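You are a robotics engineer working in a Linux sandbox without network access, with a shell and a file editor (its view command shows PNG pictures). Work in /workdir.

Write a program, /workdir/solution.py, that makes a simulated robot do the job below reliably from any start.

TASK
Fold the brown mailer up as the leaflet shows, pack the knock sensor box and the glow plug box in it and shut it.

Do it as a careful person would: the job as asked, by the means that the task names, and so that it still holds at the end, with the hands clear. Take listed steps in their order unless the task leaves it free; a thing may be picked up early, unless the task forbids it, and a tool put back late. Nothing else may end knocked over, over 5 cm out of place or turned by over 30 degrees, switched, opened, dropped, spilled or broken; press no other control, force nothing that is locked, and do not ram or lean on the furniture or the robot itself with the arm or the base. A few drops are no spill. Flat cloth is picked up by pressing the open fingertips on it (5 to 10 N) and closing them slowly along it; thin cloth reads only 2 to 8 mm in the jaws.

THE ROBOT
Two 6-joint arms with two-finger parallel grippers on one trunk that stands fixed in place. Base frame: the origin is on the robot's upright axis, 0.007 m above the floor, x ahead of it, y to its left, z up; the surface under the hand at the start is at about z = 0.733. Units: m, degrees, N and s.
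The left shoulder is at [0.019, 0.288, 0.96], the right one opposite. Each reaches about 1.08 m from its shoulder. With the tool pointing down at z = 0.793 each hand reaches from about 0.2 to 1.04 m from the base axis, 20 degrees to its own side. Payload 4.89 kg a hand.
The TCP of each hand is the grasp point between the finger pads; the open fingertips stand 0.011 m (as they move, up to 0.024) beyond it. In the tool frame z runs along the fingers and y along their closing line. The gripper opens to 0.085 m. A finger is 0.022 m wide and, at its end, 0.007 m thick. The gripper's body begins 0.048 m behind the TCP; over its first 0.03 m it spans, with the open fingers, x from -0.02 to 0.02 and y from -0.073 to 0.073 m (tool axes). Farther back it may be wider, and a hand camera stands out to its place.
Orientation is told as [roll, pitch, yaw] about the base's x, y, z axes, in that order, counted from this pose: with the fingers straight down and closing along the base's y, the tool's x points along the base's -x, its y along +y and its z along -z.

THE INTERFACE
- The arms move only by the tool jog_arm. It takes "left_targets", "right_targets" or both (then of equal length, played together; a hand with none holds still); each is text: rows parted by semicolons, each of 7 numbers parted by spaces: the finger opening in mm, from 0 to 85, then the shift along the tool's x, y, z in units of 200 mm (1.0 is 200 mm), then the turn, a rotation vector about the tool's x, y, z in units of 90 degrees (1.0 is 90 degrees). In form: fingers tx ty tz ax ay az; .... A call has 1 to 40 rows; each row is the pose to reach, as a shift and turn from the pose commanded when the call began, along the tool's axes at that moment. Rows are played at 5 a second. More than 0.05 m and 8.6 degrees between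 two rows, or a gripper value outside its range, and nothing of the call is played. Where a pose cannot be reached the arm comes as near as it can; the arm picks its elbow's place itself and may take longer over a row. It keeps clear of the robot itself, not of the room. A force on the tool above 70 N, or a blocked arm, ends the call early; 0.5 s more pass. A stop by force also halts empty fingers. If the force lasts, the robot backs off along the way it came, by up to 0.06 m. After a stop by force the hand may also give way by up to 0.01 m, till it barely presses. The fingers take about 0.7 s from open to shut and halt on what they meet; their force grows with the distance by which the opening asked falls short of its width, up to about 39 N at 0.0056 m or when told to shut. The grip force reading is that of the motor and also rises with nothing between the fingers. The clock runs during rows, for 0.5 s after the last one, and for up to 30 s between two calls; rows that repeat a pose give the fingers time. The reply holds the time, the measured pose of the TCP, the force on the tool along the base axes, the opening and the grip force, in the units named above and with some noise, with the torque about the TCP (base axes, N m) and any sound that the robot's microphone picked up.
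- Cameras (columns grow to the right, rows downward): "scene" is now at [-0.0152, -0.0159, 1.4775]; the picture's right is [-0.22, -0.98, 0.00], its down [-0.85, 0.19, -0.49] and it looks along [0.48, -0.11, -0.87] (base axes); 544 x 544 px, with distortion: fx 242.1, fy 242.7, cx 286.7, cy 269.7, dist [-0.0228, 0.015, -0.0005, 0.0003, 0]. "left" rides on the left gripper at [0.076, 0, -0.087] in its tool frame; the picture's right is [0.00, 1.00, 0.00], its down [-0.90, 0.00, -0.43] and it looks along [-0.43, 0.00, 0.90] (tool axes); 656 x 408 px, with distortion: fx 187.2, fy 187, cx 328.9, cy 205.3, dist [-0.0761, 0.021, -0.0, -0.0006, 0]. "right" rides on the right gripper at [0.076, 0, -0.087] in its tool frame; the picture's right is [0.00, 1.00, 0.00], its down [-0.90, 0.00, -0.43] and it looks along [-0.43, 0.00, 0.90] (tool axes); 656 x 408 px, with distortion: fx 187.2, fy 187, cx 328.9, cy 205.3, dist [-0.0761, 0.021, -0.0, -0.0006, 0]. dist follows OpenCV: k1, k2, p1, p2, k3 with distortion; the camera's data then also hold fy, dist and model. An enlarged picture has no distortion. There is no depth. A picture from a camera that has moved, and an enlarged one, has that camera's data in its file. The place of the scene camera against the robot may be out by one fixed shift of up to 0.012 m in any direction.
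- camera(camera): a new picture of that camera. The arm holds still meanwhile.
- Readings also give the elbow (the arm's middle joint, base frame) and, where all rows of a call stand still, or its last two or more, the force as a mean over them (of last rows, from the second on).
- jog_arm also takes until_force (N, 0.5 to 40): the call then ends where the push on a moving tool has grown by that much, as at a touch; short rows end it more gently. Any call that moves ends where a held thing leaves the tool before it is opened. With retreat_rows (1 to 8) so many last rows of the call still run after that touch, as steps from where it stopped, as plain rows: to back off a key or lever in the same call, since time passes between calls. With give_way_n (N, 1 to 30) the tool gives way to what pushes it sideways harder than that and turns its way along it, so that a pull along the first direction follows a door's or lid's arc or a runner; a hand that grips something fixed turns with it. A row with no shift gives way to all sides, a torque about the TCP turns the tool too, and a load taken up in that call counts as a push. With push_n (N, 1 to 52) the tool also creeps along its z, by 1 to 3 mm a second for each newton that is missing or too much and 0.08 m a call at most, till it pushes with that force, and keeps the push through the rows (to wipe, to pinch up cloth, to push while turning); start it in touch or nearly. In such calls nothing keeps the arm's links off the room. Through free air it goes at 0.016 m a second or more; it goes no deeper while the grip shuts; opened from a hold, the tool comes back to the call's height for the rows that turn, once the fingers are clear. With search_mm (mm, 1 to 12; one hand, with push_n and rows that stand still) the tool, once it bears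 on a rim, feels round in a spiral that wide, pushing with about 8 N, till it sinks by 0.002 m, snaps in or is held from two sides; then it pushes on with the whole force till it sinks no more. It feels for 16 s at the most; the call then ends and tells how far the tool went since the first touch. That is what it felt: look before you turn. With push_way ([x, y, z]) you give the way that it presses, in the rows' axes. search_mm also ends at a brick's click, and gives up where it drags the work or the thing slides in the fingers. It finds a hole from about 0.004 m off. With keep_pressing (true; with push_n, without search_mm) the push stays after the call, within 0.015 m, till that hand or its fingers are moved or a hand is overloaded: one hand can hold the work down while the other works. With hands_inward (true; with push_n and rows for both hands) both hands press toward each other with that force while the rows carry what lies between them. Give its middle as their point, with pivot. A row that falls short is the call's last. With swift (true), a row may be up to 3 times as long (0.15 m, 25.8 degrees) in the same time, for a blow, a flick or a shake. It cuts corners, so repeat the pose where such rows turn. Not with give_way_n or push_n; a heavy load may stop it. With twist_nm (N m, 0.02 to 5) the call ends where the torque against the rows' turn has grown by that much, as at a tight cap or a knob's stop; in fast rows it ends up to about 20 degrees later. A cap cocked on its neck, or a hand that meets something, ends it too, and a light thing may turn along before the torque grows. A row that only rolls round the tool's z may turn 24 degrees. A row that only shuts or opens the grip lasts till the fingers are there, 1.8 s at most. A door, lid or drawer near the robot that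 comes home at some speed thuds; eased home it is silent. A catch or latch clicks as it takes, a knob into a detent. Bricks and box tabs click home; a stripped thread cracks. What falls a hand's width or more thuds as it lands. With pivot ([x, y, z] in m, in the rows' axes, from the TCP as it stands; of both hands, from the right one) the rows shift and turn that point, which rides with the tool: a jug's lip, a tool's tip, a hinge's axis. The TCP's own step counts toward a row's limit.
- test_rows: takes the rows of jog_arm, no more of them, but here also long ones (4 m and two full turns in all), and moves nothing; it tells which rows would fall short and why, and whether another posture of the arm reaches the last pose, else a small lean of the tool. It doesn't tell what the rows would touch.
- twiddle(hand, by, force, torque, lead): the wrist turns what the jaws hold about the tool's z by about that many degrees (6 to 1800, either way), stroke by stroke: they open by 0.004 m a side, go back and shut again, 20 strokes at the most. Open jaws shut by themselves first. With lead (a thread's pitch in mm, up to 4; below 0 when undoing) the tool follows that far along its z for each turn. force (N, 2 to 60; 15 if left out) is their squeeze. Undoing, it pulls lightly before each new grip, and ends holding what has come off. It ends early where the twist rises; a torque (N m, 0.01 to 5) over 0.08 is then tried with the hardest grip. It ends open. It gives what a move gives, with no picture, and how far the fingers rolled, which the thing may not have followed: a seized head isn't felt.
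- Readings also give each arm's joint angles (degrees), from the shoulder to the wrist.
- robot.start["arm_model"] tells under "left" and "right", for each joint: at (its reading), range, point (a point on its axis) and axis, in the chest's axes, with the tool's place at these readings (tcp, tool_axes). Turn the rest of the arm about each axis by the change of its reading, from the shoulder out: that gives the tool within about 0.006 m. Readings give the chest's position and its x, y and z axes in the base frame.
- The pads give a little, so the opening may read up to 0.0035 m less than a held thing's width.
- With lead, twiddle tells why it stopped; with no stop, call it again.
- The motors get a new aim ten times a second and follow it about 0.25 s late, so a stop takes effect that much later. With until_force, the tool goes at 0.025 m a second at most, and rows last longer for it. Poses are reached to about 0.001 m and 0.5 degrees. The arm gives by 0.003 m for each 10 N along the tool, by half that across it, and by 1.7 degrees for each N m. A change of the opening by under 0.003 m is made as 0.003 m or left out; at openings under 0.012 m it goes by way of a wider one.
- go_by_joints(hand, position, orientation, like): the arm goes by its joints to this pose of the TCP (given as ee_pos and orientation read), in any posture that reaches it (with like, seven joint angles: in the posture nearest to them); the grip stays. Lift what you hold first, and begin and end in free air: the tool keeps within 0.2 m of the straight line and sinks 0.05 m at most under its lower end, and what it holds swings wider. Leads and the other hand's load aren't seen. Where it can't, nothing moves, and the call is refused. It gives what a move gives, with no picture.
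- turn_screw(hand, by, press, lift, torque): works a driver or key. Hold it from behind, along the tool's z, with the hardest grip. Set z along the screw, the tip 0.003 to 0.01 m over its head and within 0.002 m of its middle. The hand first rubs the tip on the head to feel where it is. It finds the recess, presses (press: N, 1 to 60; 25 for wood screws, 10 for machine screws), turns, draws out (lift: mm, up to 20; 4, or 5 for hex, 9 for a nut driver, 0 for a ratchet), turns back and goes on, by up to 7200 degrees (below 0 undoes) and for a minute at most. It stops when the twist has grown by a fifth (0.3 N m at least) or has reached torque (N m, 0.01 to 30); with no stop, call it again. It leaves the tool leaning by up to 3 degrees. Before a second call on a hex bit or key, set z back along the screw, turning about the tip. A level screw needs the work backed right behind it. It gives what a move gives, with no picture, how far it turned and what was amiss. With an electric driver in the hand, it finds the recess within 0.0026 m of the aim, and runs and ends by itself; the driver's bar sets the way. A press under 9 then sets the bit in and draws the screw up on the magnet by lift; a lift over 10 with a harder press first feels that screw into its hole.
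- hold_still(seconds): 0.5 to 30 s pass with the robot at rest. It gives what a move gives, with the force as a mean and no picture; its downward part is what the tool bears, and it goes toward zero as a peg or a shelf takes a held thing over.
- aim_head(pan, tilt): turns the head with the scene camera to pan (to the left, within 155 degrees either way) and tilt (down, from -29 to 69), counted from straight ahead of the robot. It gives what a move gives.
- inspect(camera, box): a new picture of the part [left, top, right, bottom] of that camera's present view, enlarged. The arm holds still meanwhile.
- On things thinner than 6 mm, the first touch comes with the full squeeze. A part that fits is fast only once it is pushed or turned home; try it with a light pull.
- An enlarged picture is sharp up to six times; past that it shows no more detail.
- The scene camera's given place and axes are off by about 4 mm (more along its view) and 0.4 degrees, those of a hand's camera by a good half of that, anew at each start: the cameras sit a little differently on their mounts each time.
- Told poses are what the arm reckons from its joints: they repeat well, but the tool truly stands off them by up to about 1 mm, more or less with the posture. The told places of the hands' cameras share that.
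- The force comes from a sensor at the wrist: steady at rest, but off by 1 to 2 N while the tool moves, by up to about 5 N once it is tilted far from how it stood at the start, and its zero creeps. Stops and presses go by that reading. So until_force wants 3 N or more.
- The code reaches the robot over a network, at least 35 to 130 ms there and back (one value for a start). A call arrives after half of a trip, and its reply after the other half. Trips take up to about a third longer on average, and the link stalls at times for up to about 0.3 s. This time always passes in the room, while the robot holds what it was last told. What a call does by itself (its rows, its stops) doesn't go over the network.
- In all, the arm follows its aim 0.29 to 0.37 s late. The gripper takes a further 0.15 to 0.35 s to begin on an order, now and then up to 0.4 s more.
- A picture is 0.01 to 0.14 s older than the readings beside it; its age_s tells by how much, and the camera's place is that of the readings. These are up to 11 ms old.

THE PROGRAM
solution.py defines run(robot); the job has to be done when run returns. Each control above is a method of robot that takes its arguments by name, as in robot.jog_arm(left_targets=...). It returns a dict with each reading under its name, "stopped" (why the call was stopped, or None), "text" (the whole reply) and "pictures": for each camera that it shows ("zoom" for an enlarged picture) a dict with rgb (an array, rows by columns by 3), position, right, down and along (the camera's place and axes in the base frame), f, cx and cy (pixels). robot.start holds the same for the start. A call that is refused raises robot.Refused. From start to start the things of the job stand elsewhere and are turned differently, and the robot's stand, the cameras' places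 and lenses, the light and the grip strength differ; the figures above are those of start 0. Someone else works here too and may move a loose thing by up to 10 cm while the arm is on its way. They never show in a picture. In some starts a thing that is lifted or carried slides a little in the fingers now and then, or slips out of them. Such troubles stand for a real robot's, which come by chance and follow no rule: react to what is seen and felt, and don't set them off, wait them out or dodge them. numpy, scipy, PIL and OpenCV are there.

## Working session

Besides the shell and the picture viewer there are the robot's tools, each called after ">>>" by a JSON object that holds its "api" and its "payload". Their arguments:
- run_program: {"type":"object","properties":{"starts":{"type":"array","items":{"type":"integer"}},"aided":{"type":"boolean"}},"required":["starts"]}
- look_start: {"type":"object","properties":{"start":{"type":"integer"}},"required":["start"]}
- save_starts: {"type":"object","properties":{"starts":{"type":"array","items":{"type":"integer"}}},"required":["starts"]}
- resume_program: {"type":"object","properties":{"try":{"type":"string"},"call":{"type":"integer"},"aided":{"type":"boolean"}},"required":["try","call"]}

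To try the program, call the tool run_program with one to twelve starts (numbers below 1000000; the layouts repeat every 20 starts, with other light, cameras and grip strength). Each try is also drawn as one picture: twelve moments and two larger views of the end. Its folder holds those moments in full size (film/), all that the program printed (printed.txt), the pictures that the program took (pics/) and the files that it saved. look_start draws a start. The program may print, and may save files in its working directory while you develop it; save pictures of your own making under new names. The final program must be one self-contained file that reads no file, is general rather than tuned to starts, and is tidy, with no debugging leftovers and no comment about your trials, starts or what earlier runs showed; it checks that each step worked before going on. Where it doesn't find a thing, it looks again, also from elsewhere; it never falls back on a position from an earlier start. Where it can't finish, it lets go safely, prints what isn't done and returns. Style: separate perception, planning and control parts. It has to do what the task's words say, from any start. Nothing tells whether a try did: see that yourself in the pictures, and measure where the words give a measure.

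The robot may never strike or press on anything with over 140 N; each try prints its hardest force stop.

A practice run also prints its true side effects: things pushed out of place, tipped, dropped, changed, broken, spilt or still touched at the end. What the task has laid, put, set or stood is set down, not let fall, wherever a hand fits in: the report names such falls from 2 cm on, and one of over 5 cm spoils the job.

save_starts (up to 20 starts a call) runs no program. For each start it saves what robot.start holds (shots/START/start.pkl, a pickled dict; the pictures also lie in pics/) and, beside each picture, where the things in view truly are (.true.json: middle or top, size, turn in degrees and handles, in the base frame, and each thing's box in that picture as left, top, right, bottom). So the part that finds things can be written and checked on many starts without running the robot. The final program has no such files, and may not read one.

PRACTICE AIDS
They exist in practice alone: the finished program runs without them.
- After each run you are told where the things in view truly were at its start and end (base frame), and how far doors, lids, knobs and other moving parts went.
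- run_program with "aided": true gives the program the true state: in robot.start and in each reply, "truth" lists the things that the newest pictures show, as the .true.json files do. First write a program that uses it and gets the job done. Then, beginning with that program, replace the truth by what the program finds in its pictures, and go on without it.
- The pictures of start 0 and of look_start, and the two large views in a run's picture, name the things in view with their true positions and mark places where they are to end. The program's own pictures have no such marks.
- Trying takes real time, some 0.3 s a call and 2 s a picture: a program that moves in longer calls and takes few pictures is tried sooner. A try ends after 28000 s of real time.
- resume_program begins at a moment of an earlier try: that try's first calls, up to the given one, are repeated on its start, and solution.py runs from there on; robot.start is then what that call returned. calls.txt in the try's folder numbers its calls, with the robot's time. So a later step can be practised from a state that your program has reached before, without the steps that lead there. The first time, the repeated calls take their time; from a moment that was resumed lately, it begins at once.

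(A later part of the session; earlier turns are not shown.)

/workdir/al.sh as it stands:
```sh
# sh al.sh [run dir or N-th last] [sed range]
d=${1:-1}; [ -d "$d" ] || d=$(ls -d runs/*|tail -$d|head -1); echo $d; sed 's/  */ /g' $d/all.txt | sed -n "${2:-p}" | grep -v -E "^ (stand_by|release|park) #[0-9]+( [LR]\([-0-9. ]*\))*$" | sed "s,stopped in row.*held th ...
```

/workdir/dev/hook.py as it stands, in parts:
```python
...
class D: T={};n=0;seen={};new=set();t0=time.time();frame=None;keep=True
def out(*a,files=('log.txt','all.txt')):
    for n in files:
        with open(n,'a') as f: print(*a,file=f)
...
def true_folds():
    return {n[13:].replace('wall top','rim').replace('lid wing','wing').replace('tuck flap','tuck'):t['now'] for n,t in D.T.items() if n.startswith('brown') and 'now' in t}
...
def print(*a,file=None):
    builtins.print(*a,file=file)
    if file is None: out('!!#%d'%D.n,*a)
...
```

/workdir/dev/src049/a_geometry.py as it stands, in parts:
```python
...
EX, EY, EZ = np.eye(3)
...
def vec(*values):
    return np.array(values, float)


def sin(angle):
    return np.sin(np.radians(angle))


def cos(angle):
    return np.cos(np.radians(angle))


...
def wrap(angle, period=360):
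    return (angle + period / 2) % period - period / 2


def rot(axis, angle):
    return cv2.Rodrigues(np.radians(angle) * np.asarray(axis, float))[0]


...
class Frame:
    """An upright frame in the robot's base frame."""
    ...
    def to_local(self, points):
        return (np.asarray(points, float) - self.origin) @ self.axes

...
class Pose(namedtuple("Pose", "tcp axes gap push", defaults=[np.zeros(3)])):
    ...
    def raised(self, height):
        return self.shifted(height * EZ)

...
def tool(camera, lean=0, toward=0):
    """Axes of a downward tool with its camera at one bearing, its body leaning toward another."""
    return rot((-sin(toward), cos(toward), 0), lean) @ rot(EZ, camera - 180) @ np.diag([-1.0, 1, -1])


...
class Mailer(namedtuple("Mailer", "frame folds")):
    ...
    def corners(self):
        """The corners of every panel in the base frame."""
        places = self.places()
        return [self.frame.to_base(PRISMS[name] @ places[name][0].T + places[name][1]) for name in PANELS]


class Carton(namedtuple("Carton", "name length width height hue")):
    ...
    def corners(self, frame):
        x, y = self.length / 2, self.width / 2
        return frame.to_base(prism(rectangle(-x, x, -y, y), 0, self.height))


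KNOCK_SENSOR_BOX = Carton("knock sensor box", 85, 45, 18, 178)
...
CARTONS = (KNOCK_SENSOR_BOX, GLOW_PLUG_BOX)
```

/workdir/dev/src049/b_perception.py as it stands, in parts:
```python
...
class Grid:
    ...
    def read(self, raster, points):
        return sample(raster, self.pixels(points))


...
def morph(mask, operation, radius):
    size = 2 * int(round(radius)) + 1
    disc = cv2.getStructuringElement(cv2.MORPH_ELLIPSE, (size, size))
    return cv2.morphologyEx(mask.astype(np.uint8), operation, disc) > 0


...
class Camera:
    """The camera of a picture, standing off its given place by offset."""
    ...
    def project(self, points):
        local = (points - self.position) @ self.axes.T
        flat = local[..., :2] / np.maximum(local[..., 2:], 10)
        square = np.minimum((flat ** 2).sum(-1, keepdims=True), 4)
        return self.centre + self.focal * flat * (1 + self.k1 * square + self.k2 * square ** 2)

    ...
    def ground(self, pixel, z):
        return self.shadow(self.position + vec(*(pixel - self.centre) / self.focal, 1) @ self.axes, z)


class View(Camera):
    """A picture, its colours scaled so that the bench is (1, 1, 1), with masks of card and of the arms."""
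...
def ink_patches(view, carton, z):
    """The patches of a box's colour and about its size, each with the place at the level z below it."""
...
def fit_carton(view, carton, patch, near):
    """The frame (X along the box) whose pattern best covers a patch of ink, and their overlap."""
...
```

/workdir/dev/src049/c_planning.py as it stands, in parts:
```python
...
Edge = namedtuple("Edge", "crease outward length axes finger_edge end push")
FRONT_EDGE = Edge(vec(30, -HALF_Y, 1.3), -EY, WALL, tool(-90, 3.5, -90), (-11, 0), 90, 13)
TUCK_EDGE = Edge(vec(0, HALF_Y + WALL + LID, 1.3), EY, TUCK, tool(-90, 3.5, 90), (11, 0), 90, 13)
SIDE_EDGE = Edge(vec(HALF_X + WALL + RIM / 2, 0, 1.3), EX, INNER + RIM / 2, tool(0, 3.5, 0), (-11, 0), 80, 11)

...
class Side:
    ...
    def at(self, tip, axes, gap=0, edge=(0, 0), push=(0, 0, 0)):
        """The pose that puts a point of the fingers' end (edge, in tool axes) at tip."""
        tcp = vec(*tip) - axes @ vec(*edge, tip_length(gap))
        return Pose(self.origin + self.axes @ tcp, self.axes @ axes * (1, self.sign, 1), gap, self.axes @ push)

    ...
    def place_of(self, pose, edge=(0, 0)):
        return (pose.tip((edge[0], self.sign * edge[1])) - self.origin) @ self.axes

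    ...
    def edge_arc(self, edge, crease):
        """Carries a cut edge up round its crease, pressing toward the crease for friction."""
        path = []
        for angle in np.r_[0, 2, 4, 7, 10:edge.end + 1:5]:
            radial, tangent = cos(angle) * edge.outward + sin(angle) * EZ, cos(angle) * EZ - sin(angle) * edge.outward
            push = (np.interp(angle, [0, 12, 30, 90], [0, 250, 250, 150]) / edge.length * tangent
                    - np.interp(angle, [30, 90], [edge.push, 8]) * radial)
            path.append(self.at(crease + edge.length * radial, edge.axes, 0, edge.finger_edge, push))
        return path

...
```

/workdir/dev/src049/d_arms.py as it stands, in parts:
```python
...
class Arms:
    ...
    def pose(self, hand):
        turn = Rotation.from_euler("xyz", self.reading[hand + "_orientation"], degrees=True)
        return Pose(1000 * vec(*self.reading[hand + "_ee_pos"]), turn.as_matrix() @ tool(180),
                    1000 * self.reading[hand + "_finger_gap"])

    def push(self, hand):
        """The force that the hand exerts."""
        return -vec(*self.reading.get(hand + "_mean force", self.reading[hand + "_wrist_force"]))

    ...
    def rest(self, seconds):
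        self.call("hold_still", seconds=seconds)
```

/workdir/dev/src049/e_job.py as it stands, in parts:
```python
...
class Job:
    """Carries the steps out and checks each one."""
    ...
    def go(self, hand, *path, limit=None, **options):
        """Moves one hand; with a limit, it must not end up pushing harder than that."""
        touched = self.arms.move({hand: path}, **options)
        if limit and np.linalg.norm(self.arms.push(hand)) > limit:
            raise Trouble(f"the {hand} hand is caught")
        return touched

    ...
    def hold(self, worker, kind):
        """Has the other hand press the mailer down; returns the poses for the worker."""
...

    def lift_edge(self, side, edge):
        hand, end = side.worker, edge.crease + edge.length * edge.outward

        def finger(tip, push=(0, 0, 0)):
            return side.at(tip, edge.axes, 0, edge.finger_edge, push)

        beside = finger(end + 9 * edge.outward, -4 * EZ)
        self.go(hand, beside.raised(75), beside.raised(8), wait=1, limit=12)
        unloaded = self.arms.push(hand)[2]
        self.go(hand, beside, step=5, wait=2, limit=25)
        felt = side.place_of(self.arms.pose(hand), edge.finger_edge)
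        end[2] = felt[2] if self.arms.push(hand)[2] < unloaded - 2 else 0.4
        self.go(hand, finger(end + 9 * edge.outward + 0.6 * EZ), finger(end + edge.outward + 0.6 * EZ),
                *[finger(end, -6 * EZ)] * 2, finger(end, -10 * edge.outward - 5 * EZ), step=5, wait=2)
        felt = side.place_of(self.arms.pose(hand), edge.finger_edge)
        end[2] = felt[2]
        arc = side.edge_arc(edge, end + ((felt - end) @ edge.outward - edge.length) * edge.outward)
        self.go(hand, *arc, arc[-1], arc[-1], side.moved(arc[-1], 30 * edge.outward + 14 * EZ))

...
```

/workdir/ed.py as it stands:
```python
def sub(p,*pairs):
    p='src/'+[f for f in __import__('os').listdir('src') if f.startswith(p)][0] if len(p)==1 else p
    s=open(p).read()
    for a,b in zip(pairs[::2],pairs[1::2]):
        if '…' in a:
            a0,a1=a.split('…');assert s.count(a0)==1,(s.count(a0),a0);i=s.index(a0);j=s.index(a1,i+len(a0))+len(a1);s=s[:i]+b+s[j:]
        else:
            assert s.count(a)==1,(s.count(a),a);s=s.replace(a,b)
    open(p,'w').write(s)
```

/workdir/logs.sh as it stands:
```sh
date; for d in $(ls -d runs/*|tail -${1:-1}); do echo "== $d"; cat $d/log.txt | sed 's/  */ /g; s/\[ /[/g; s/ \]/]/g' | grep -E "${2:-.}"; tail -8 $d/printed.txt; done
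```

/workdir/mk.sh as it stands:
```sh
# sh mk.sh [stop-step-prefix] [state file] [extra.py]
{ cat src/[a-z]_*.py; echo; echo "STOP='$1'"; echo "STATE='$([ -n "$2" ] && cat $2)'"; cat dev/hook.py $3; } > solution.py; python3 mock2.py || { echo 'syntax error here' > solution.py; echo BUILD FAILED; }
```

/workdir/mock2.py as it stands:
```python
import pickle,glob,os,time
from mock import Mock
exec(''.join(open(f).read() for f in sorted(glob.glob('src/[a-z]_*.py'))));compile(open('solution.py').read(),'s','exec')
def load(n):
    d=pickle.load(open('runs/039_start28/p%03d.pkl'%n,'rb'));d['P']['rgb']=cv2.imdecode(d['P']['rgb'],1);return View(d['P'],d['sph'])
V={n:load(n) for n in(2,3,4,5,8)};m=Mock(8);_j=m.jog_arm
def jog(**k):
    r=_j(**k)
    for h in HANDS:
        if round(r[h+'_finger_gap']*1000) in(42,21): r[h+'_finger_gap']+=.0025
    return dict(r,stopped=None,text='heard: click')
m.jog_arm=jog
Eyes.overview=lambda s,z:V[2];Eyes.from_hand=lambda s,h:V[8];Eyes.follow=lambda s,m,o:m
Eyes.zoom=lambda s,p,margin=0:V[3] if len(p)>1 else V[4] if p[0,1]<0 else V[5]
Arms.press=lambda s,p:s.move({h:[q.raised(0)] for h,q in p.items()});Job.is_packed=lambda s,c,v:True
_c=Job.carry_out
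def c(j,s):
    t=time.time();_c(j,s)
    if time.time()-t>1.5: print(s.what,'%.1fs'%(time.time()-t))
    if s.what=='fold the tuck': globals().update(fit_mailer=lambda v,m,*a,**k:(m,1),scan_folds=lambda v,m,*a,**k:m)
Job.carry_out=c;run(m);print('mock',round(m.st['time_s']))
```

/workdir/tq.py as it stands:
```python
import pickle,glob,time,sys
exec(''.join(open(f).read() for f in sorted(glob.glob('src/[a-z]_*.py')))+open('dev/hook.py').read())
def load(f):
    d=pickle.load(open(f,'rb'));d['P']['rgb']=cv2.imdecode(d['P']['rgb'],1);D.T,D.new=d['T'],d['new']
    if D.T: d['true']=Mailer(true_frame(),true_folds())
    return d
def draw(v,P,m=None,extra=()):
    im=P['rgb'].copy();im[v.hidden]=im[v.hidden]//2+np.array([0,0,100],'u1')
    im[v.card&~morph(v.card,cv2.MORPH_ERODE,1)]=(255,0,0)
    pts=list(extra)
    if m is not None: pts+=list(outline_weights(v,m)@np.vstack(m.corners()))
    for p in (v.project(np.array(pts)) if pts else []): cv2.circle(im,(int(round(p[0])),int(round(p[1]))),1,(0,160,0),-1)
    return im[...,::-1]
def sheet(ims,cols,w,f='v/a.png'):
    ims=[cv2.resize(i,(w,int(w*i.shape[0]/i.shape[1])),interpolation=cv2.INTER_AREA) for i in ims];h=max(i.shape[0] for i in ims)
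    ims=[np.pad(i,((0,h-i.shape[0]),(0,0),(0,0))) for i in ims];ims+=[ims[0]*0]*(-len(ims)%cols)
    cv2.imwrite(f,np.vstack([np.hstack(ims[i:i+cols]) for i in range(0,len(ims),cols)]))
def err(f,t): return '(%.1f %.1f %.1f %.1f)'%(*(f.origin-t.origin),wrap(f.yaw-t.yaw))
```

```bash
cd /workdir && for d in runs/049_*; do echo "== $d"; grep lift_edge $d/all.txt | sed 's/  */ /g; s/lift_edge//; s/#[0-9]* //' | grep -v -E ' [6-9]\.[0-9]\)' | paste - - -  | cut -c1-150; done
```

```text
== runs/049_start21
  R(29 -140 -1.7)F(2 -0 2)	  R(30 -130 -1.3)F(-0 -11 7)	  R(30 -97 75.7) fw=43
  R(-0 306 -0.6)F(1 0 5)	  R(-0 297 -0.7)F(2 9 7)	  R(1 270 68.5) t=42
  L(-240 -1 -0.1)F(0 -1 5)	  L(-230 -0 0.0)F(-7 -0 5)	  L(-206 -0 77.8) liw=33
  R(239 0 -0.5)F(0 -1 6)	  R(230 0 -0.5)F(10 -1 7)	  R(206 0 76.2) riw=33
== runs/049_start23
  R(31 -139 -2.5)	  R(31 -131 -3.4)F(1 -12 2)	  R(30 -98 73.5) fw=43
  L(-0 306 -0.3)F(0 -2 7)	  L(-0 297 -0.7)F(0 10 7)	  L(-0 270 69.4) t=7
  L(-0 305 -0.4)F(-1 -3 7)	  L(-0 296 -0.8)F(-2 7 8)	  L(0 270 69.5) t=43
  L(-240 -1 -0.2)F(0 -1 4)	  L(-230 -1 -0.4)F(-6 0 4)	  L(-206 -1 77.1) liw=33
  R(239 1 -0.5)F(-0 -1 7)	  R(229 1 -0.6)F(8 1 7)	  R(205 2 76.6) riw=34
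== runs/049_start31
  R(30 -140 -0.9)F(0 0 3)	  R(30 -140 -0.9)F(0 0 2)	  R(30 -130 -0.3)F(2 -9 9)
  R(30 -97 76.0) fw=43	  R(-0 305 0.1)F(1 -1 4)	  R(-1 297 0.1)F(1 10 6)
  R(-1 271 70.2) t=42	  L(-240 -1 -0.3)F(-0 -1 3)	  L(-230 0 -0.1)F(-7 -1 8)
  L(-206 -0 76.7) liw=34	  R(240 -1 -0.1)F(1 -1 4)	  R(230 -1 0.0)F(7 -0 5)
  R(206 -1 77.5) riw=34		
== runs/049_start40
  R(30 -140 -1.1)F(1 -0 2)	  R(30 -130 -0.8)F(0 -12 12)	  R(30 -97 75.4) fw=43
  R(-0 304 -1.0)F(-0 -3 5)	  R(1 296 -1.2)F(1 12 5)	  R(1 270 68.8) t=42
  L(-239 -0 0.2)F(-1 -1 8)	  L(-229 -1 0.1)F(-10 -1 7)	  L(-205 -0 77.0) liw=34
  R(241 -2 -0.3)F(1 -2 5)	  R(230 -1 -0.4)F(5 -0 4)	  R(206 -0 77.3) riw=33
== runs/049_start44
  R(30 -140 0.5)F(-0 -1 3)	  R(31 -131 0.4)F(1 -11 5)	  R(31 -97 77.0) fw=42
  R(1 305 0.1)F(2 -0 4)	  R(-0 296 0.2)F(1 9 6)	  R(0 270 70.9) t=42
  L(-239 -1 1.0)F(0 0 6)	  L(-230 -1 1.2)F(-9 1 4)	  L(-206 -1 78.7) liw=33
  R(241 -1 0.3)F(0 -2 5)	  R(230 0 0.3)F(4 -0 6)	  R(206 -0 77.2) riw=33
== runs/049_start45
  R(32 -140 -0.4)F(1 -0 4)	  R(31 -130 0.0)F(1 -10 8)	  R(31 -98 76.4) fw=42
  R(-0 305 0.4)F(3 -1 6)	  R(-1 297 0.4)F(1 13 6)	  R(-0 270 70.6) t=43
  L(-239 -1 0.3)F(-1 -1 5)	  L(-230 -1 0.1)F(-9 0 5)	  L(-206 -1 77.9) liw=34
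  R(240 1 0.5)F(-0 -1 6)	  R(230 -0 0.4)F(6 -0 5)	  L(-35 -1 4.8)F(-5 -1 44) R(206 2 77.7) riw=34
== runs/049_start47
  R(29 -141 -1.0)	  R(30 -131 -2.3)F(-1 -9 0)	  R(29 -97 74.2) fw=43
  L(-1 305 1.1)F(-1 -2 6)	  L(-1 297 0.9)F(-2 12 5)	  L(-1 290 28.9) R(28 -15 4.0)F(3 1 7) t=7
  L(-1 304 1.1)F(-1 -3 6)	  L(-1 296 0.9)F(-0 11 6)	  L(-1 269 71.2) t=43
  L(-240 1 0.6)F(-1 -2 6)	  L(-230 1 0.5)F(-9 0 6)	  L(-207 0 78.6) liw=33
  R(239 -1 -0.5)F(0 -1 2)	  R(230 -0 -0.6)F(9 -0 6)	  R(206 -1 76.2) riw=34
== runs/049_start48
  R(29 -140 -0.1)F(1 -1 5)	  R(29 -131 -0.1)F(0 -12 6)	  R(29 -98 76.3)
  R(29 -139 -0.1)F(1 -2 6)	  R(29 -131 -0.2)F(0 -13 5)	  R(29 -97 76.9)
  R(29 -139 0.0)F(1 -1 4)	  R(29 -130 -0.2)F(-1 -13 5)	  R(29 -97 77.0) fw=2
  R(29 -139 -0.2)F(1 -1 6)	  R(29 -131 -0.3)F(-0 -15 8)	  R(30 -97 76.1) fw=43
  R(0 306 -0.1)F(0 -2 4)	  R(0 297 -0.3)F(-1 10 4)	  R(1 270 69.8) t=5
  R(0 305 -0.3)F(1 -1 6)	  R(-0 296 -0.3)F(-0 9 6)	  R(1 269 70.0) t=42
  L(-239 1 -0.1)F(-0 -2 5)	  L(-230 2 -0.2)F(-7 -1 5)	  L(-206 2 77.6) liw=33
  R(240 -2 -0.2)F(0 -1 4)	  R(230 -1 -0.2)F(6 -0 4)	  L(-35 0 4.4)F(-5 -1 48) R(207 -0 77.1) riw=33
== runs/049_start57
  R(31 -139 -0.2)F(0 -1 4)	  R(31 -131 0.1)F(2 -12 9)	  R(31 -97 77.0)F(-1 0 -2) fw=4
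  R(31 -139 -0.3)F(0 -1 5)	  R(31 -130 -0.2)F(2 -12 8)	  R(30 -96 76.0) fw=43
  R(-1 305 0.0)F(0 -2 5)	  R(-1 296 -0.1)F(-0 11 4)	  R(-1 270 70.5) t=8
  R(-1 304 0.0)F(-0 -1 5)	  R(-1 295 0.0)F(0 11 4)	  R(-1 268 70.2) t=42
  L(-239 -1 0.3)F(1 -1 5)	  L(-230 -2 -0.1)F(-8 0 5)	  L(-207 -1 77.9) liw=33
  R(242 1 0.2)F(-0 -1 3)	  R(230 1 0.2)F(3 -0 4)	  R(207 1 78.3) riw=26
== runs/049_start62
  R(31 -141 -0.6)F(-0 -1 2)	  R(31 -131 0.0)F(1 -11 10)	  R(31 -97 75.9) fw=42
  R(-0 306 0.7)F(1 -3 5)	  R(-1 297 0.4)F(2 9 5)	  R(-0 270 70.5) t=42
  L(-239 -1 0.9)F(-0 -1 6)	  L(-230 -1 0.9)F(-8 -0 6)	  L(-206 -0 78.6) liw=34
  R(240 1 0.4)F(1 -1 3)	  R(230 1 0.4)F(8 -0 11)	  R(206 0 76.4) riw=35
```

```bash
cd /workdir && grep -E 'lift (front|tuck)' runs/049_start48/log.txt | cut -c1-60; sh al.sh runs/049_start48 '/> lift the front/,/> fold the front/p' | head -8; cat > dev/z2.py <<'E'
def run(robot):
    j=Job(robot)
    if not robot.start.get('truth'): return
    side=j.hold("right","for the front");hand='right'
    for lean,R in ((3.5,13),(3.5,7),(12,10),(25,10)):
        edge=FRONT_EDGE._replace(axes=tool(-90,lean,-90),push=R)
        end=edge.crease+edge.length*edge.outward
        def finger(tip,push=(0,0,0)): return side.at(tip,edge.axes,0,edge.finger_edge,push)
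        def show(t):
            p=side.place_of(j.arms.pose(hand),edge.finger_edge);a=true_folds()['front wall']
            out(t,'y%.2f z%.2f'%(p[1],p[2]-z0),'fw%.1f'%a,'slip%.2f'%(p[2]-z0-63*sin(a)),j.arms.push(hand)@side.axes)
        beside=finger(end+9*edge.outward,-4*EZ)
        j.go(hand,beside.raised(30),beside.raised(8),wait=1)
        j.go(hand,beside,step=5,wait=2)
        z0=end[2]=side.place_of(j.arms.pose(hand),edge.finger_edge)[2]
        out('lean',lean,R,z0)
        j.go(hand,finger(end+9*edge.outward+.6*EZ),finger(end+.6*EZ,-5*edge.outward),step=5,wait=2);show('touch')
        felt=side.place_of(j.arms.pose(hand),edge.finger_edge);end[1]=felt[1]
        j.go(hand,finger(end+.3*edge.outward+.6*EZ),finger(end+.3*edge.outward+.6*EZ),finger(end+.3*edge.outward,-6*EZ),step=1,wait=2);show('down')
        j.go(hand,finger(end,-R*edge.outward-6*EZ),step=1,wait=2);show('push')
        felt=side.place_of(j.arms.pose(hand),edge.finger_edge)
        arc=side.edge_arc(edge,felt-edge.length*edge.outward)
        for k in range(4): j.go(hand,arc[k]);show('a%d'%k)
        j.arms.rest(2);show('rest')
        j.go(hand,arc[2],arc[1],arc[0],finger(end+9*edge.outward+2*EZ),step=3)
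E
sh mk.sh "" $(ls runs/049_start48/state* | sed -n 4p) dev/z2.py; ls runs/049_start48/state* | sed -n 4p
```

```text
#52 lift front wall t138 =43 q0.98 (-0.1 0.4 -0.9|-0.2)
#87 lift tuck t202 =42 q0.99 (0.1 0.5 -0.9|-0.1) fw 101/95
runs/049_start48
> lift the front wall
 hold #53 L(-12 40 134.3)
 look #54 q0.98 (-0.3 0.2 -0.9|-0.2)
 press #55 L(-12 41 15.3)F(2 -0 0)
 press #56 L(-12 40 7.1)F(1 6 42)
 look #57 q0.97 (-0.3 0.4 -0.9|-0.2)
 lift_edge #58 R(30 -141 8.3)
The mailer is folded, packed and shut.
mock 610
runs/049_start48/state052
```

>>> {"api": "resume_program", "payload": {"try": "049_start48", "call": 52, "aided": true}}

```text
start 48: the program ran to its end; ended at 152 s after 50 calls; force stops 0; side effects: return box is still touched; picture: runs/050_start48/film.png
truly, at the start (base frame, m): brown mailer middle [0.509, -0.02, 0.744], turned -66.0 degrees; knock sensor box middle [0.393, -0.31, 0.752], turned 142.0 degrees; brown mailer inside top [0.513, -0.019, 0.746], turned -66.0 degrees; glow plug box middle [0.465, 0.264, 0.753], turned -14.0 degrees; brown mailer left lid wing middle [0.628, 0.142, 0.744], turned to 0.0 degrees (shut 90.0, open 0.0); lift table pump lever middle [0.647, 0.595, 1.019], turned to -0.0 degrees (shut 0.0, open 28.0); brown mailer left back ear middle [0.544, 0.115, 0.744], turned to 0.0 degrees (shut 90.0, open 0.0); brown mailer tuck flap middle [0.744, 0.084, 0.744], turned to -0.0 degrees (shut 90.0, open 0.0); brown mailer lid middle [0.668, 0.051, 0.744], turned to 0.0 degrees (shut 90.0, open 0.0); brown mailer right inner wall middle [0.586, -0.193, 0.744], turned to 0.0 degrees (shut 90.0, open 0.0); brown mailer left inner wall middle [0.432, 0.153, 0.744], turned to -0.0 degrees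 (shut 90.0, open 0.0); brown mailer right wall top middle [0.572, -0.162, 0.744], turned to 0.0 degrees (shut 90.0, open 0.0); brown mailer left wall top middle [0.446, 0.121, 0.744], turned to -0.0 degrees (shut 90.0, open 0.0); brown mailer left outer wall middle [0.46, 0.089, 0.744], turned to -0.0 degrees (shut 90.0, open 0.0); brown mailer back wall middle [0.59, 0.016, 0.744], turned to 0.0 degrees (shut 90.0, open 0.0); brown mailer right outer wall middle [0.558, -0.13, 0.744], turned to -0.0 degrees (shut 90.0, open 0.0)
truly, at the end (base frame, m): brown mailer middle [0.436, -0.062, 0.744], turned -86.0 degrees; knock sensor box middle [0.393, -0.366, 0.752], turned 173.0 degrees; brown mailer inside top [0.44, -0.061, 0.746], turned -86.0 degrees; glow plug box middle [0.465, 0.264, 0.753], turned -14.0 degrees; brown mailer back wall middle [0.524, -0.056, 0.744], turned to 0.0 degrees (shut 90.0, open 0.0); brown mailer front wall middle [0.348, -0.067, 0.744], turned to -0.0 degrees (shut 90.0, open 0.0); brown mailer left back ear middle [0.515, 0.054, 0.744], turned to 0.0 degrees (shut 90.0, open 0.0); brown mailer right front ear middle [0.356, -0.177, 0.744], turned to 0.0 degrees (shut 90.0, open 0.0); brown mailer left outer wall middle [0.428, 0.058, 0.744], turned to 0.0 degrees (shut 90.0, open 0.0); brown mailer lid middle [0.61, -0.051, 0.744], turned to -0.0 degrees (shut 90.0, open 0.0); brown mailer right back ear middle [0.529, -0.166, 0.744], turned to 0.0 degrees (shut 90.0, open 0.0); brown mailer left wall top middle [0.426, 0.093, 0.744], turned to -0.0 degrees (shut 90.0, open 0.0); brown mailer left front ear middle [0.342, 0.043, 0.744], turned to 0.0 degrees (shut 90.0, open 0.0); brown mailer left lid wing middle [0.604, 0.049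, 0.744], turned to 0.0 degrees (shut 90.0, open 0.0); brown mailer right outer wall middle [0.443, -0.181, 0.744], turned to 0.0 degrees (shut 90.0, open 0.0); brown mailer left inner wall middle [0.424, 0.127, 0.744], turned to 0.0 degrees (shut 90.0, open 0.0)
truly, parts that move: brown mailer left lid wing turns from 90 (shut) to 0 (open) degrees: 0 at the start, 0 to 0 on the way, 0 at the end; lift table pump lever turns from 0 (shut) to 28 (open) degrees: -0 at the start, -0 to -0 on the way, -0 at the end; brown mailer left back ear turns from 90 (shut) to 0 (open) degrees: 0 at the start, 0 to 0 on the way, 0 at the end; brown mailer tuck flap turns from 90 (shut) to 0 (open) degrees: -0 at the start, -0 to -0 on the way, -0 at the end; brown mailer lid turns from 90 (shut) to 0 (open) degrees: 0 at the start, 0 to 0 on the way, -0 at the end; brown mailer right inner wall turns from 90 (shut) to 0 (open) degrees: 0 at the start, 0 to 0.1 on the way, 0.1 at the end; brown mailer left inner wall turns from 90 (shut) to 0 (open) degrees: -0 at the start, -0 to 0.1 on the way, 0 at the end; brown mailer right wall top turns from 90 (shut) to 0 (open) degrees: 0 at the start, -0.1 to 0 on the way, -0.1 at the end
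```

```bash
cd /workdir && sh logs.sh 1
```

```text
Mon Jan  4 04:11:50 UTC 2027
== runs/050_start48
lean 3.5 13 1.469023458165566
touch y-120.11 z0.14 fw-0.0 slip0.14 [1.4 5.9 -0.4]
down y-120.29 z0.04 fw0.0 slip0.04 [1.3 0.2 -4.8]
push y-120.06 z-0.15 fw-0.0 slip-0.15 [-0.1 12.9 -5.7]
a0 y-119.96 z-0.15 fw-0.0 slip-0.15 [-2.7 12.1 -3.4]
a1 y-119.76 z1.55 fw1.7 slip-0.32 [-2.3 11.3 0.9]
a2 y-119.65 z3.15 fw3.2 slip-0.37 [-1.7 10.3 0.8]
a3 y-119.35 z6.95 fw6.6 slip-0.29 [-2. 10.6 1.2]
rest y-119.31 z6.97 fw6.6 slip-0.27 [-2.2 10.7 1.]
lean 3.5 7 1.4905863933329329
touch y-119.92 z0.21 fw0.2 slip-0.01 [0.2 6.2 -0.4]
down y-120.37 z0.20 fw0.2 slip-0.02 [-1.4 0.2 -5.2]
push y-120.04 z0.01 fw-0.0 slip0.01 [-0.6 7.4 -6.7]
a0 y-120.09 z-0.11 fw0.0 slip-0.11 [0.3 7.7 -1.2]
a1 y-120.14 z1.71 fw1.7 slip-0.15 [0.1 7.3 0.5]
a2 y-119.64 z3.81 fw3.7 slip-0.25 [0.6 6.5 1.]
a3 y-116.73 z8.20 fw0.5 slip7.65 [0.1 0.3 0.]
rest y-116.82 z8.30 fw0.5 slip7.75 [0. 0.2 0.1]
lean 12 10 4.733209844520275
touch y-117.78 z0.53 fw-0.0 slip0.53 [-0.6 0.3 -0.9]
down y-117.94 z0.05 fw-0.0 slip0.05 [1.7 -0.1 -5.2]
push y-114.18 z0.02 fw-0.0 slip0.02 [-0.9 1.2 -4.1]
a0 y-110.47 z0.92 fw-0.0 slip0.92 [-0.5 0.5 -0.8]
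a1 y-110.57 z2.92 fw-0.0 slip2.92 [-0.6 0.4 -0.7]
a2 y-110.17 z5.22 fw-0.0 slip5.22 [-0.2 0.3 -0.5]
a3 y-109.42 z9.15 fw-0.0 slip9.15 [-0.7 0.5 -0.3]
rest y-109.52 z8.95 fw-0.0 slip8.95 [-0.9 0.5 -0.3]
lean 25 10 9.775562363566564
touch y-117.65 z0.16 fw-0.0 slip0.16 [-1.6 0. -1.5]
down y-117.98 z-0.27 fw-0.0 slip-0.27 [-2.9 -0.6 -9.2]
push y-115.07 z-0.28 fw-0.0 slip-0.28 [-1.7 3.6 -7.]
a0 y-111.03 z-0.04 fw-0.0 slip-0.04 [-1.5 0.3 -1.3]
a1 y-111.23 z2.16 fw-0.0 slip2.16 [-1.6 0.3 -1.2]
a2 y-110.41 z4.56 fw-0.0 slip4.56 [-1.6 -0.1 -1.2]
a3 y-109.71 z8.06 fw-0.0 slip8.06 [-1.7 0.2 -1.1]
rest y-109.71 z8.16 fw-0.0 slip8.16 [-1.6 0.2 -1.2]
```

```bash
cd /workdir && cat > dev/z2.py <<'E'
def run(robot):
    j=Job(robot)
    if not robot.start.get('truth'): return
    side=j.hold("right","for the front");hand='right'
    for lean,roll in ((3.5,0),(0,0),(-2.5,0),(-1,16)):
        R=13
        edge=FRONT_EDGE._replace(axes=tool(-90,lean,-90),push=R)
        end=edge.crease+edge.length*edge.outward;end[2]=max(0,22*sin(lean))
        def finger(tip,push=(0,0,0),r=0): return side.at(tip,rot(EY,r)@edge.axes,0,edge.finger_edge,push)
        def show(t):
            p=side.place_of(j.arms.pose(hand),edge.finger_edge);a=true_folds()['front wall']
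            out(t,'y%.2f z%.2f'%(p[1],p[2]-z0),'fw%.1f'%a,'slip%.2f'%(p[2]-z0-63*sin(a)),j.arms.push(hand)@side.axes);return a
        beside=finger(end+9*edge.outward,-6*EZ)
        j.go(hand,beside.raised(30),beside.raised(8),wait=1)
        j.go(hand,beside,step=5,wait=2)
        z0=end[2]=side.place_of(j.arms.pose(hand),edge.finger_edge)[2]
        out('lean',lean,roll,z0)
        j.go(hand,finger(end+9*edge.outward+.8*EZ),finger(end+.8*EZ,-5*edge.outward),step=5,wait=2)
        felt=side.place_of(j.arms.pose(hand),edge.finger_edge);end[1]=felt[1]
        j.go(hand,finger(end+.3*edge.outward+.6*EZ),finger(end+.3*edge.outward+.6*EZ),finger(end+.3*edge.outward,-8*EZ),step=1,wait=2)
        j.go(hand,finger(end,-R*edge.outward-8*EZ),step=1,wait=2);show('push')
        def at(a,R,r=0):
            rad=cos(a)*edge.outward+sin(a)*EZ
            return finger(end+edge.length*(rad-edge.outward),-R*rad+a/4*EZ,r)
        j.go(hand,at(0,R),at(2,R),at(4,R,roll),at(7,R,roll),step=2,turn=4,wait=2);show('up')
        for r in (10,8,6.5,5,4,3):
            j.go(hand,at(7,r,roll),wait=3)
            if show(r)<3: break
        j.go(hand,finger(end+9*edge.outward+8*EZ),step=3)
E
sh mk.sh "" runs/049_start48/state052 dev/z2.py
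```

```text
The mailer is folded, packed and shut.
mock 610
```

>>> {"api": "resume_program", "payload": {"try": "049_start48", "call": 52, "aided": true}}

```text
start 48: the program crashed; ended at 159 s after 50 calls; force stops 1, the hardest at 70 N; side effects: return box is still touched; picture: runs/051_start48/film.png
truly, at the start (base frame, m): brown mailer middle [0.509, -0.02, 0.744], turned -66.0 degrees; knock sensor box middle [0.393, -0.31, 0.752], turned 142.0 degrees; brown mailer inside top [0.513, -0.019, 0.746], turned -66.0 degrees; glow plug box middle [0.465, 0.264, 0.753], turned -14.0 degrees; brown mailer left lid wing middle [0.628, 0.142, 0.744], turned to 0.0 degrees (shut 90.0, open 0.0); lift table pump lever middle [0.647, 0.595, 1.019], turned to -0.0 degrees (shut 0.0, open 28.0); brown mailer left back ear middle [0.544, 0.115, 0.744], turned to 0.0 degrees (shut 90.0, open 0.0); brown mailer tuck flap middle [0.744, 0.084, 0.744], turned to -0.0 degrees (shut 90.0, open 0.0); brown mailer lid middle [0.668, 0.051, 0.744], turned to 0.0 degrees (shut 90.0, open 0.0); brown mailer right inner wall middle [0.586, -0.193, 0.744], turned to 0.0 degrees (shut 90.0, open 0.0); brown mailer left inner wall middle [0.432, 0.153, 0.744], turned to -0.0 degrees (shut 90.0, open 0.0); brown mailer right wall top middle [0.572, -0.162, 0.744], turned to 0.0 degrees (shut 90.0, open 0.0); brown mailer left wall top middle [0.446, 0.121, 0.744], turned to -0.0 degrees (shut 90.0, open 0.0); brown mailer left outer wall middle [0.46, 0.089, 0.744], turned to -0.0 degrees (shut 90.0, open 0.0); brown mailer back wall middle [0.59, 0.016, 0.744], turned to 0.0 degrees (shut 90.0, open 0.0); brown mailer right outer wall middle [0.558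, -0.13, 0.744], turned to -0.0 degrees (shut 90.0, open 0.0)
truly, at the end (base frame, m): brown mailer middle [0.439, -0.062, 0.744], turned -85.0 degrees; knock sensor box middle [0.393, -0.366, 0.752], turned 173.0 degrees; brown mailer inside top [0.443, -0.062, 0.746], turned -85.0 degrees; glow plug box middle [0.465, 0.264, 0.753], turned -14.0 degrees; brown mailer front wall middle [0.351, -0.07, 0.745], turned to 0.8 degrees (shut 90.0, open 0.0); brown mailer back wall middle [0.526, -0.055, 0.744], turned to 0.0 degrees (shut 90.0, open 0.0); brown mailer right front ear middle [0.362, -0.179, 0.745], turned to 0.0 degrees (shut 90.0, open 0.0); brown mailer left back ear middle [0.515, 0.055, 0.744], turned to 0.0 degrees (shut 90.0, open 0.0); brown mailer left outer wall middle [0.428, 0.057, 0.744], turned to 0.0 degrees (shut 90.0, open 0.0); brown mailer lid middle [0.612, -0.047, 0.744], turned to -0.0 degrees (shut 90.0, open 0.0); brown mailer right back ear middle [0.534, -0.164, 0.744], turned to 0.0 degrees (shut 90.0, open 0.0); brown mailer left wall top middle [0.425, 0.092, 0.744], turned to -0.0 degrees (shut 90.0, open 0.0); brown mailer left front ear middle [0.343, 0.04, 0.745], turned to 0.0 degrees (shut 90.0, open 0.0); brown mailer right outer wall middle [0.449, -0.182, 0.744], turned to 0.0 degrees (shut 90.0, open 0.0); brown mailer left lid wing middle [0.604, 0.053, 0.744], turned to 0.0 degrees (shut 90.0, open 0.0); brown mailer left inner wall middle [0.422, 0.126, 0.744], turned to 0.0 degrees (shut 90.0, open 0.0)
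truly, parts that move: brown mailer left lid wing turns from 90 (shut) to 0 (open) degrees: 0 at the start, 0 to 0 on the way, 0 at the end; lift table pump lever turns from 0 (shut) to 28 (open) degrees: -0 at the start, -0 to -0 on the way, -0 at the end; brown mailer left back ear turns from 90 (shut) to 0 (open) degrees: 0 at the start, 0 to 0 on the way, 0 at the end; brown mailer tuck flap turns from 90 (shut) to 0 (open) degrees: -0 at the start, -0 to -0 on the way, -0 at the end; brown mailer lid turns from 90 (shut) to 0 (open) degrees: 0 at the start, 0 to 0 on the way, -0 at the end; brown mailer right inner wall turns from 90 (shut) to 0 (open) degrees: 0 at the start, 0 to 0.1 on the way, 0.1 at the end; brown mailer left inner wall turns from 90 (shut) to 0 (open) degrees: -0 at the start, -0 to -0 on the way, 0 at the end; brown mailer right wall top turns from 90 (shut) to 0 (open) degrees: 0 at the start, -0.1 to 0 on the way, -0.1 at the end
Traceback (most recent call last):
  File "solution.py", line 1667, in run
    j.go(hand,at(0,R),at(2,R),at(4,R,roll),at(7,R,roll),step=2,turn=4,wait=2);show('up')
    ~~~~^^^^^^^^^^^^^^^^^^^^^^^^^^^^^^^^^^^^^^^^^^^^^^^^^^^^^^^^^^^^^^^^^^^^^
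  File "solution.py", line 1098, in go
    touched = self.arms.move({hand: path}, **options)
  File "solution.py", line 1604, in move
    try: return _move(s,*a,**k)
                ~~~~~^^^^^^^^^^
  File "solution.py", line 985, in move
    raise Trouble(report)
<run_path>.Trouble: stopped in row 7 (left hand): the force on the tool passed its limit at 70 N (the readings are from after the stop); the commanded pose is now the measured one
```

```bash
cd /workdir && sh logs.sh 1
```

```text
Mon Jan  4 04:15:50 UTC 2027
== runs/051_start48
lean 3.5 0 1.4339272577695965
push y-120.07 z-0.05 fw-0.0 slip-0.05 [-0.7 14.2 -8.3]
up y-118.79 z6.91 fw6.5 slip-0.22 [0.7 13.9 0.6]
10 y-118.86 z6.87 fw6.4 slip-0.15 [-2.2 9.8 0.5]
8 y-118.99 z7.01 fw6.4 slip-0.01 [0. 7.4 1.1]
6.5 y-118.89 z7.01 fw6.4 slip-0.01 [0.1 7.2 1.1]
5 y-119.17 z7.26 fw5.8 slip0.89 [-0.9 4.7 0.7]
4 y-119.17 z7.26 fw5.8 slip0.89 [-1. 4.7 0.6]
3 y-119.17 z7.26 fw5.8 slip0.89 [-1. 4.7 0.6]
lean 0 0 0.3172429583300982
push y-119.81 z-0.01 fw-0.0 slip-0.01 [-0. 13.7 -8.7]
up y-119.24 z6.73 fw6.3 slip-0.18 [-1.4 12.7 0.9]
10 y-119.26 z6.67 fw6.3 slip-0.25 [1.1 9.3 1.]
8 y-119.26 z6.67 fw6.3 slip-0.25 [0.9 9.1 1.]
6.5 y-119.27 z6.61 fw6.3 slip-0.31 [-1.8 6.5 1.1]
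5 y-119.27 z6.61 fw6.3 slip-0.31 [-1.8 6.5 1.1]
4 y-117.74 z8.20 fw0.8 slip7.32 [0. 0.9 0.2]
lean -2.5 0 0.09529427172651594
push y-119.97 z0.06 fw0.1 slip-0.05 [-0.1 14.5 -8.6]
up y-119.15 z6.50 fw6.1 slip-0.20 [-1.5 14.1 0.9]
10 y-119.01 z7.45 fw7.0 slip-0.23 [0.9 10.4 1.3]
8 y-119.02 z7.45 fw7.0 slip-0.23 [0.7 10.1 1.3]
6.5 y-119.12 z6.98 fw6.3 slip0.07 [0.3 7.8 1.3]
5 y-119.03 z7.51 fw6.4 slip0.49 [0.2 5.8 1.2]
4 y-119.03 z7.51 fw6.4 slip0.49 [0.1 5.4 1.1]
3 y-119.03 z7.51 fw6.4 slip0.49 [0.1 5.5 1.1]
lean -1 16 0.003380601463163657
push y-119.59 z0.03 fw0.4 slip-0.41 [-0.3 15.1 -11.3]
 >> #102 ['stopped in row 7 (left hand): the force on the tool passed its limit at 70 N (the readings are from ']
  File "solution.py", line 1098, in go
    touched = self.arms.move({hand: path}, **options)
  File "solution.py", line 1604, in move
    try: return _move(s,*a,**k)
                ~~~~~^^^^^^^^^^
  File "solution.py", line 985, in move
    raise Trouble(report)
<run_path>.Trouble: stopped in row 7 (left hand): the force on the tool passed its limit at 70 N (the readings are from after the stop); the commanded pose is now the measured one
```

```bash
cd /workdir && python3 - <<'E'
from ed import sub
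sub('e','''        beside = finger(end + 9 * edge.outward, -4 * EZ)…arc = side.edge_arc(''','''        beside = finger(end + 9 * edge.outward, -6 * EZ)
        self.go(hand, beside.raised(75), beside.raised(8), wait=1, limit=12)
        unloaded = self.arms.push(hand)[2]
        self.go(hand, beside, step=4, wait=2, limit=25)
        if self.arms.push(hand)[2] < unloaded - 2:
            end[2] = side.place_of(self.arms.pose(hand), edge.finger_edge)[2] + 0.7
        self.go(hand, *[finger(end + 9 * edge.outward)] * 2, finger(end, -10 * edge.outward), step=4, wait=2)
        felt = side.place_of(self.arms.pose(hand), edge.finger_edge)
        arc = side.edge_arc(''')
sub('c','tool(-90, 3.5, -90), (-11, 0), 90, 13)','tool(-90, 1, -90), (-11, 0), 90, 18)',
'tool(-90, 3.5, 90), (11, 0), 90, 13)','tool(-90, 1, 90), (11, 0), 90, 17)',
'tool(0, 3.5, 0), (-11, 0), 80, 11)','tool(0, 1, 0), (-11, 0), 80, 14)',
'np.r_[0, 2, 4, 7, 10:edge.end + 1:5]','np.r_[0, 0, 2, 4:30:3, 35:edge.end + 1:5]',
'np.interp(angle, [30, 90], [edge.push, 8])','np.interp(angle, [30, 70, 90], [edge.push, 12, 8])')
from tq import *
ims=[]
for f in ('runs/049_start21/p234.pkl','runs/049_start23/p251.pkl','runs/049_start23/p261.pkl'):
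    d=load(f);v=View(d['P'],d['sph']);t=D.T['knock sensor box'];print({k:t[k] for k in t if k in('centre','yaw','size')})
    for p,n in ink_patches(v,KNOCK_SENSOR_BOX,t['centre'][2]*1000-9):
        fr,o=fit_carton(v,KNOCK_SENSOR_BOX,p,n);print(fr.origin,fr.yaw,o)
    im=d['P']['rgb'].copy();im[p&~morph(p,cv2.MORPH_ERODE,1)]=(255,0,0)
    for q in v.project(KNOCK_SENSOR_BOX.corners(fr)): cv2.circle(im,tuple(int(x) for x in q),2,(0,0,255),-1)
    ims.append(im[100:-100,100:-100,::-1])
sheet(ims,3,400)
E
```

```text
{'centre': [0.561, -0.322, 0.746], 'size': [0.085, 0.045, 0.018], 'yaw': -127.0}
[ 584.4 -342.3  737. ] 58.13978385633747 0.6083318173549208
[ 567.6 -315.5  737. ] 59.26133886543998 0.14514692787177205
{'centre': [0.542, -0.254, 0.741], 'size': [0.085, 0.045, 0.018], 'yaw': -136.0}
[ 537.8 -257.3  732. ] 225.46078820055214 0.5735823196847696
{'centre': [0.597, -0.271, 0.741], 'size': [0.085, 0.045, 0.018], 'yaw': -138.0}
[ 593.  -274.1  732. ] 222.83774318050206 0.578708741385564
```

View /workdir/v/a.png

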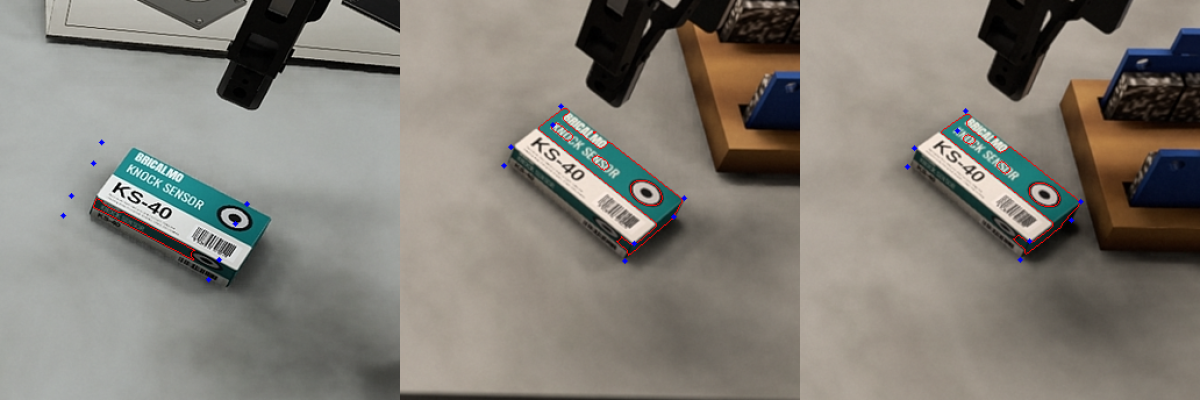

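```bash
cd /workdir && cat > mkset.py <<'E'
from tq import *
import zlib,base64
L=[]
for dd in sorted(glob.glob('runs/04[0-9]_*')+glob.glob('runs/039_*')+glob.glob('runs/05[2-9]_*')):
    st=sorted(glob.glob(dd+'/state*'))
    if not st: continue
    try: off=pickle.loads(zlib.decompress(base64.b64decode(open(st[-1],'rb').read())))['off']
    except Exception as e: continue
    last={}
    for f in sorted(glob.glob(dd+'/p[0-9]*.pkl')):
        d=pickle.load(open(f,'rb'));P=d['P']
        if d['cam']!='scene' or P['f']<1000 or not d['T']: continue
        c=Camera(dict(P,rgb=np.zeros((int(2*P['cy']+1),int(2*P['cx']+1),1))),off)
        for k,ct in enumerate(CARTONS):
            if ct.name not in d['new']: continue
            t=d['T'][ct.name];q=1000*vec(*t['centre']);g=c.ground(c.centre,q[2]-9)
            if np.linalg.norm((g-q)[:2])<35 and np.linalg.norm(1000*vec(*d['T']['brown mailer']['centre'])-q)>100:
                key=(k,tuple(t['centre']));last[key]=last.get(key,0)+1
                if last[key]<=2: L.append((f,k,off,q,t['yaw'],1000*d['T']['brown mailer']['foot_top_z'][0]-.7))
pickle.dump(L,open('dev/cset.pkl','wb'));print(len(L))
E
python3 mkset.py; cat > tc.py <<'E'
from tq import *
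R=[]
for f,k,off,q,yaw,z in pickle.load(open('dev/cset.pkl','rb')):
    d=load(f);v=View(d['P'],d['sph'],off);c=CARTONS[k]
    fits=[fit_carton(v,c,p,n) for p,n in ink_patches(v,c,z)]
    if not fits: print(f,k,'none');continue
    fr,o=max(fits,key=lambda e:e[1]);e=Frame(q,yaw).to_local(fr.origin);a=wrap(fr.yaw-yaw,180);R.append((k,e[0],e[1],a,o))
    if abs(e[1])>3.5 or abs(e[0])>5 or abs(a)>4 or o<float(sys.argv[1]): print(f,k,e[:2],'%.1f %.2f'%(a,o),len(fits))
R=np.array(R)
for k in(0,1): r=R[R[:,0]==k];print(k,len(r),'rms',np.sqrt((r[:,1:4]**2).mean(0)),'o',np.percentile(r[:,4],[0,5,50,100]).round(2).tolist())
E
time python3 tc.py 0.62
```

```text
Traceback (most recent call last):
  File "/workdir/mkset.py", line 13, in <module>
    c=Camera(dict(P,rgb=np.zeros((int(2*P['cy']+1),int(2*P['cx']+1),1))),off)
                        ~~~~~~~~^^^^^^^^^^^^^^^^^^^^^^^^^^^^^^^^^^^^^^^
ValueError: negative dimensions are not allowed
Traceback (most recent call last):
  File "/workdir/tc.py", line 3, in <module>
    for f,k,off,q,yaw,z in pickle.load(open('dev/cset.pkl','rb')):
                                       ~~~~^^^^^^^^^^^^^^^^^^^^^
FileNotFoundError: [Errno 2] No such file or directory: 'dev/cset.pkl'

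real	0m0.326s
user	0m0.506s
sys	0m0.024s
```

```bash
cd /workdir && python3 - <<'E'
from ed import sub
sub('mkset.py',"np.zeros((int(2*P['cy']+1),int(2*P['cx']+1),1))","cv2.imdecode(P['rgb'],1)","c.ground(c.centre,","c.ground(vec(*c.shape[::-1])/2,")
E
python3 mkset.py; time python3 tc.py 0.62
```

```text
156
runs/040_start22/p033.pkl 0 [-42.9  -0.1] 0.2 0.33 1
runs/045_start32/p050.pkl 1 [-11.5  -0.5] 0.4 0.66 1
runs/045_start33/p035.pkl 1 [-26.4  -1.6] 1.9 0.46 1
runs/045_start42/p033.pkl 0 [-0.3  0.3] 1.8 0.44 1
runs/047_start21/p020.pkl 0 [-1.  24.7] 5.2 0.61 2
runs/047_start21/p087.pkl 0 [-1.1 23.9] 6.3 0.62 2
runs/047_start23/p019.pkl 0 [0.1 1. ] 0.8 0.61 1
runs/047_start23/p047.pkl 0 [-0.   1.1] 0.7 0.59 1
runs/047_start62/p034.pkl 0 [-4.2  7.2] 16.6 0.39 1
runs/049_start21/p020.pkl 0 [-0.6 25.7] 3.1 0.62 2
runs/049_start21/p086.pkl 0 [-0.8 25.1] 4.0 0.62 2
runs/049_start23/p019.pkl 0 [-0.   0.7] 0.7 0.60 1
runs/049_start23/p047.pkl 0 [0.2 0.8] 0.9 0.60 1
runs/049_start23/p259.pkl 0 [-0.8  0.5] 1.9 0.59 1
runs/049_start23/p261.pkl 0 [-1.2  1.2] 0.2 0.59 1
runs/049_start40/p051.pkl 1 [-30.8   0.3] 0.6 0.56 1
runs/049_start44/p035.pkl 1 [25.6  0.8] 0.3 0.64 1
runs/049_start62/p035.pkl 0 [-25.7  20.7] 11.3 0.36 1
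0 74 rms [6.  6.5 2.7] o [0.33, 0.54, 0.74, 0.83]
1 82 rms [5.6 1.2 1.1] o [0.46, 0.81, 0.93, 0.98]
real	0m10.552s
user	0m9.898s
sys	0m0.903s
```

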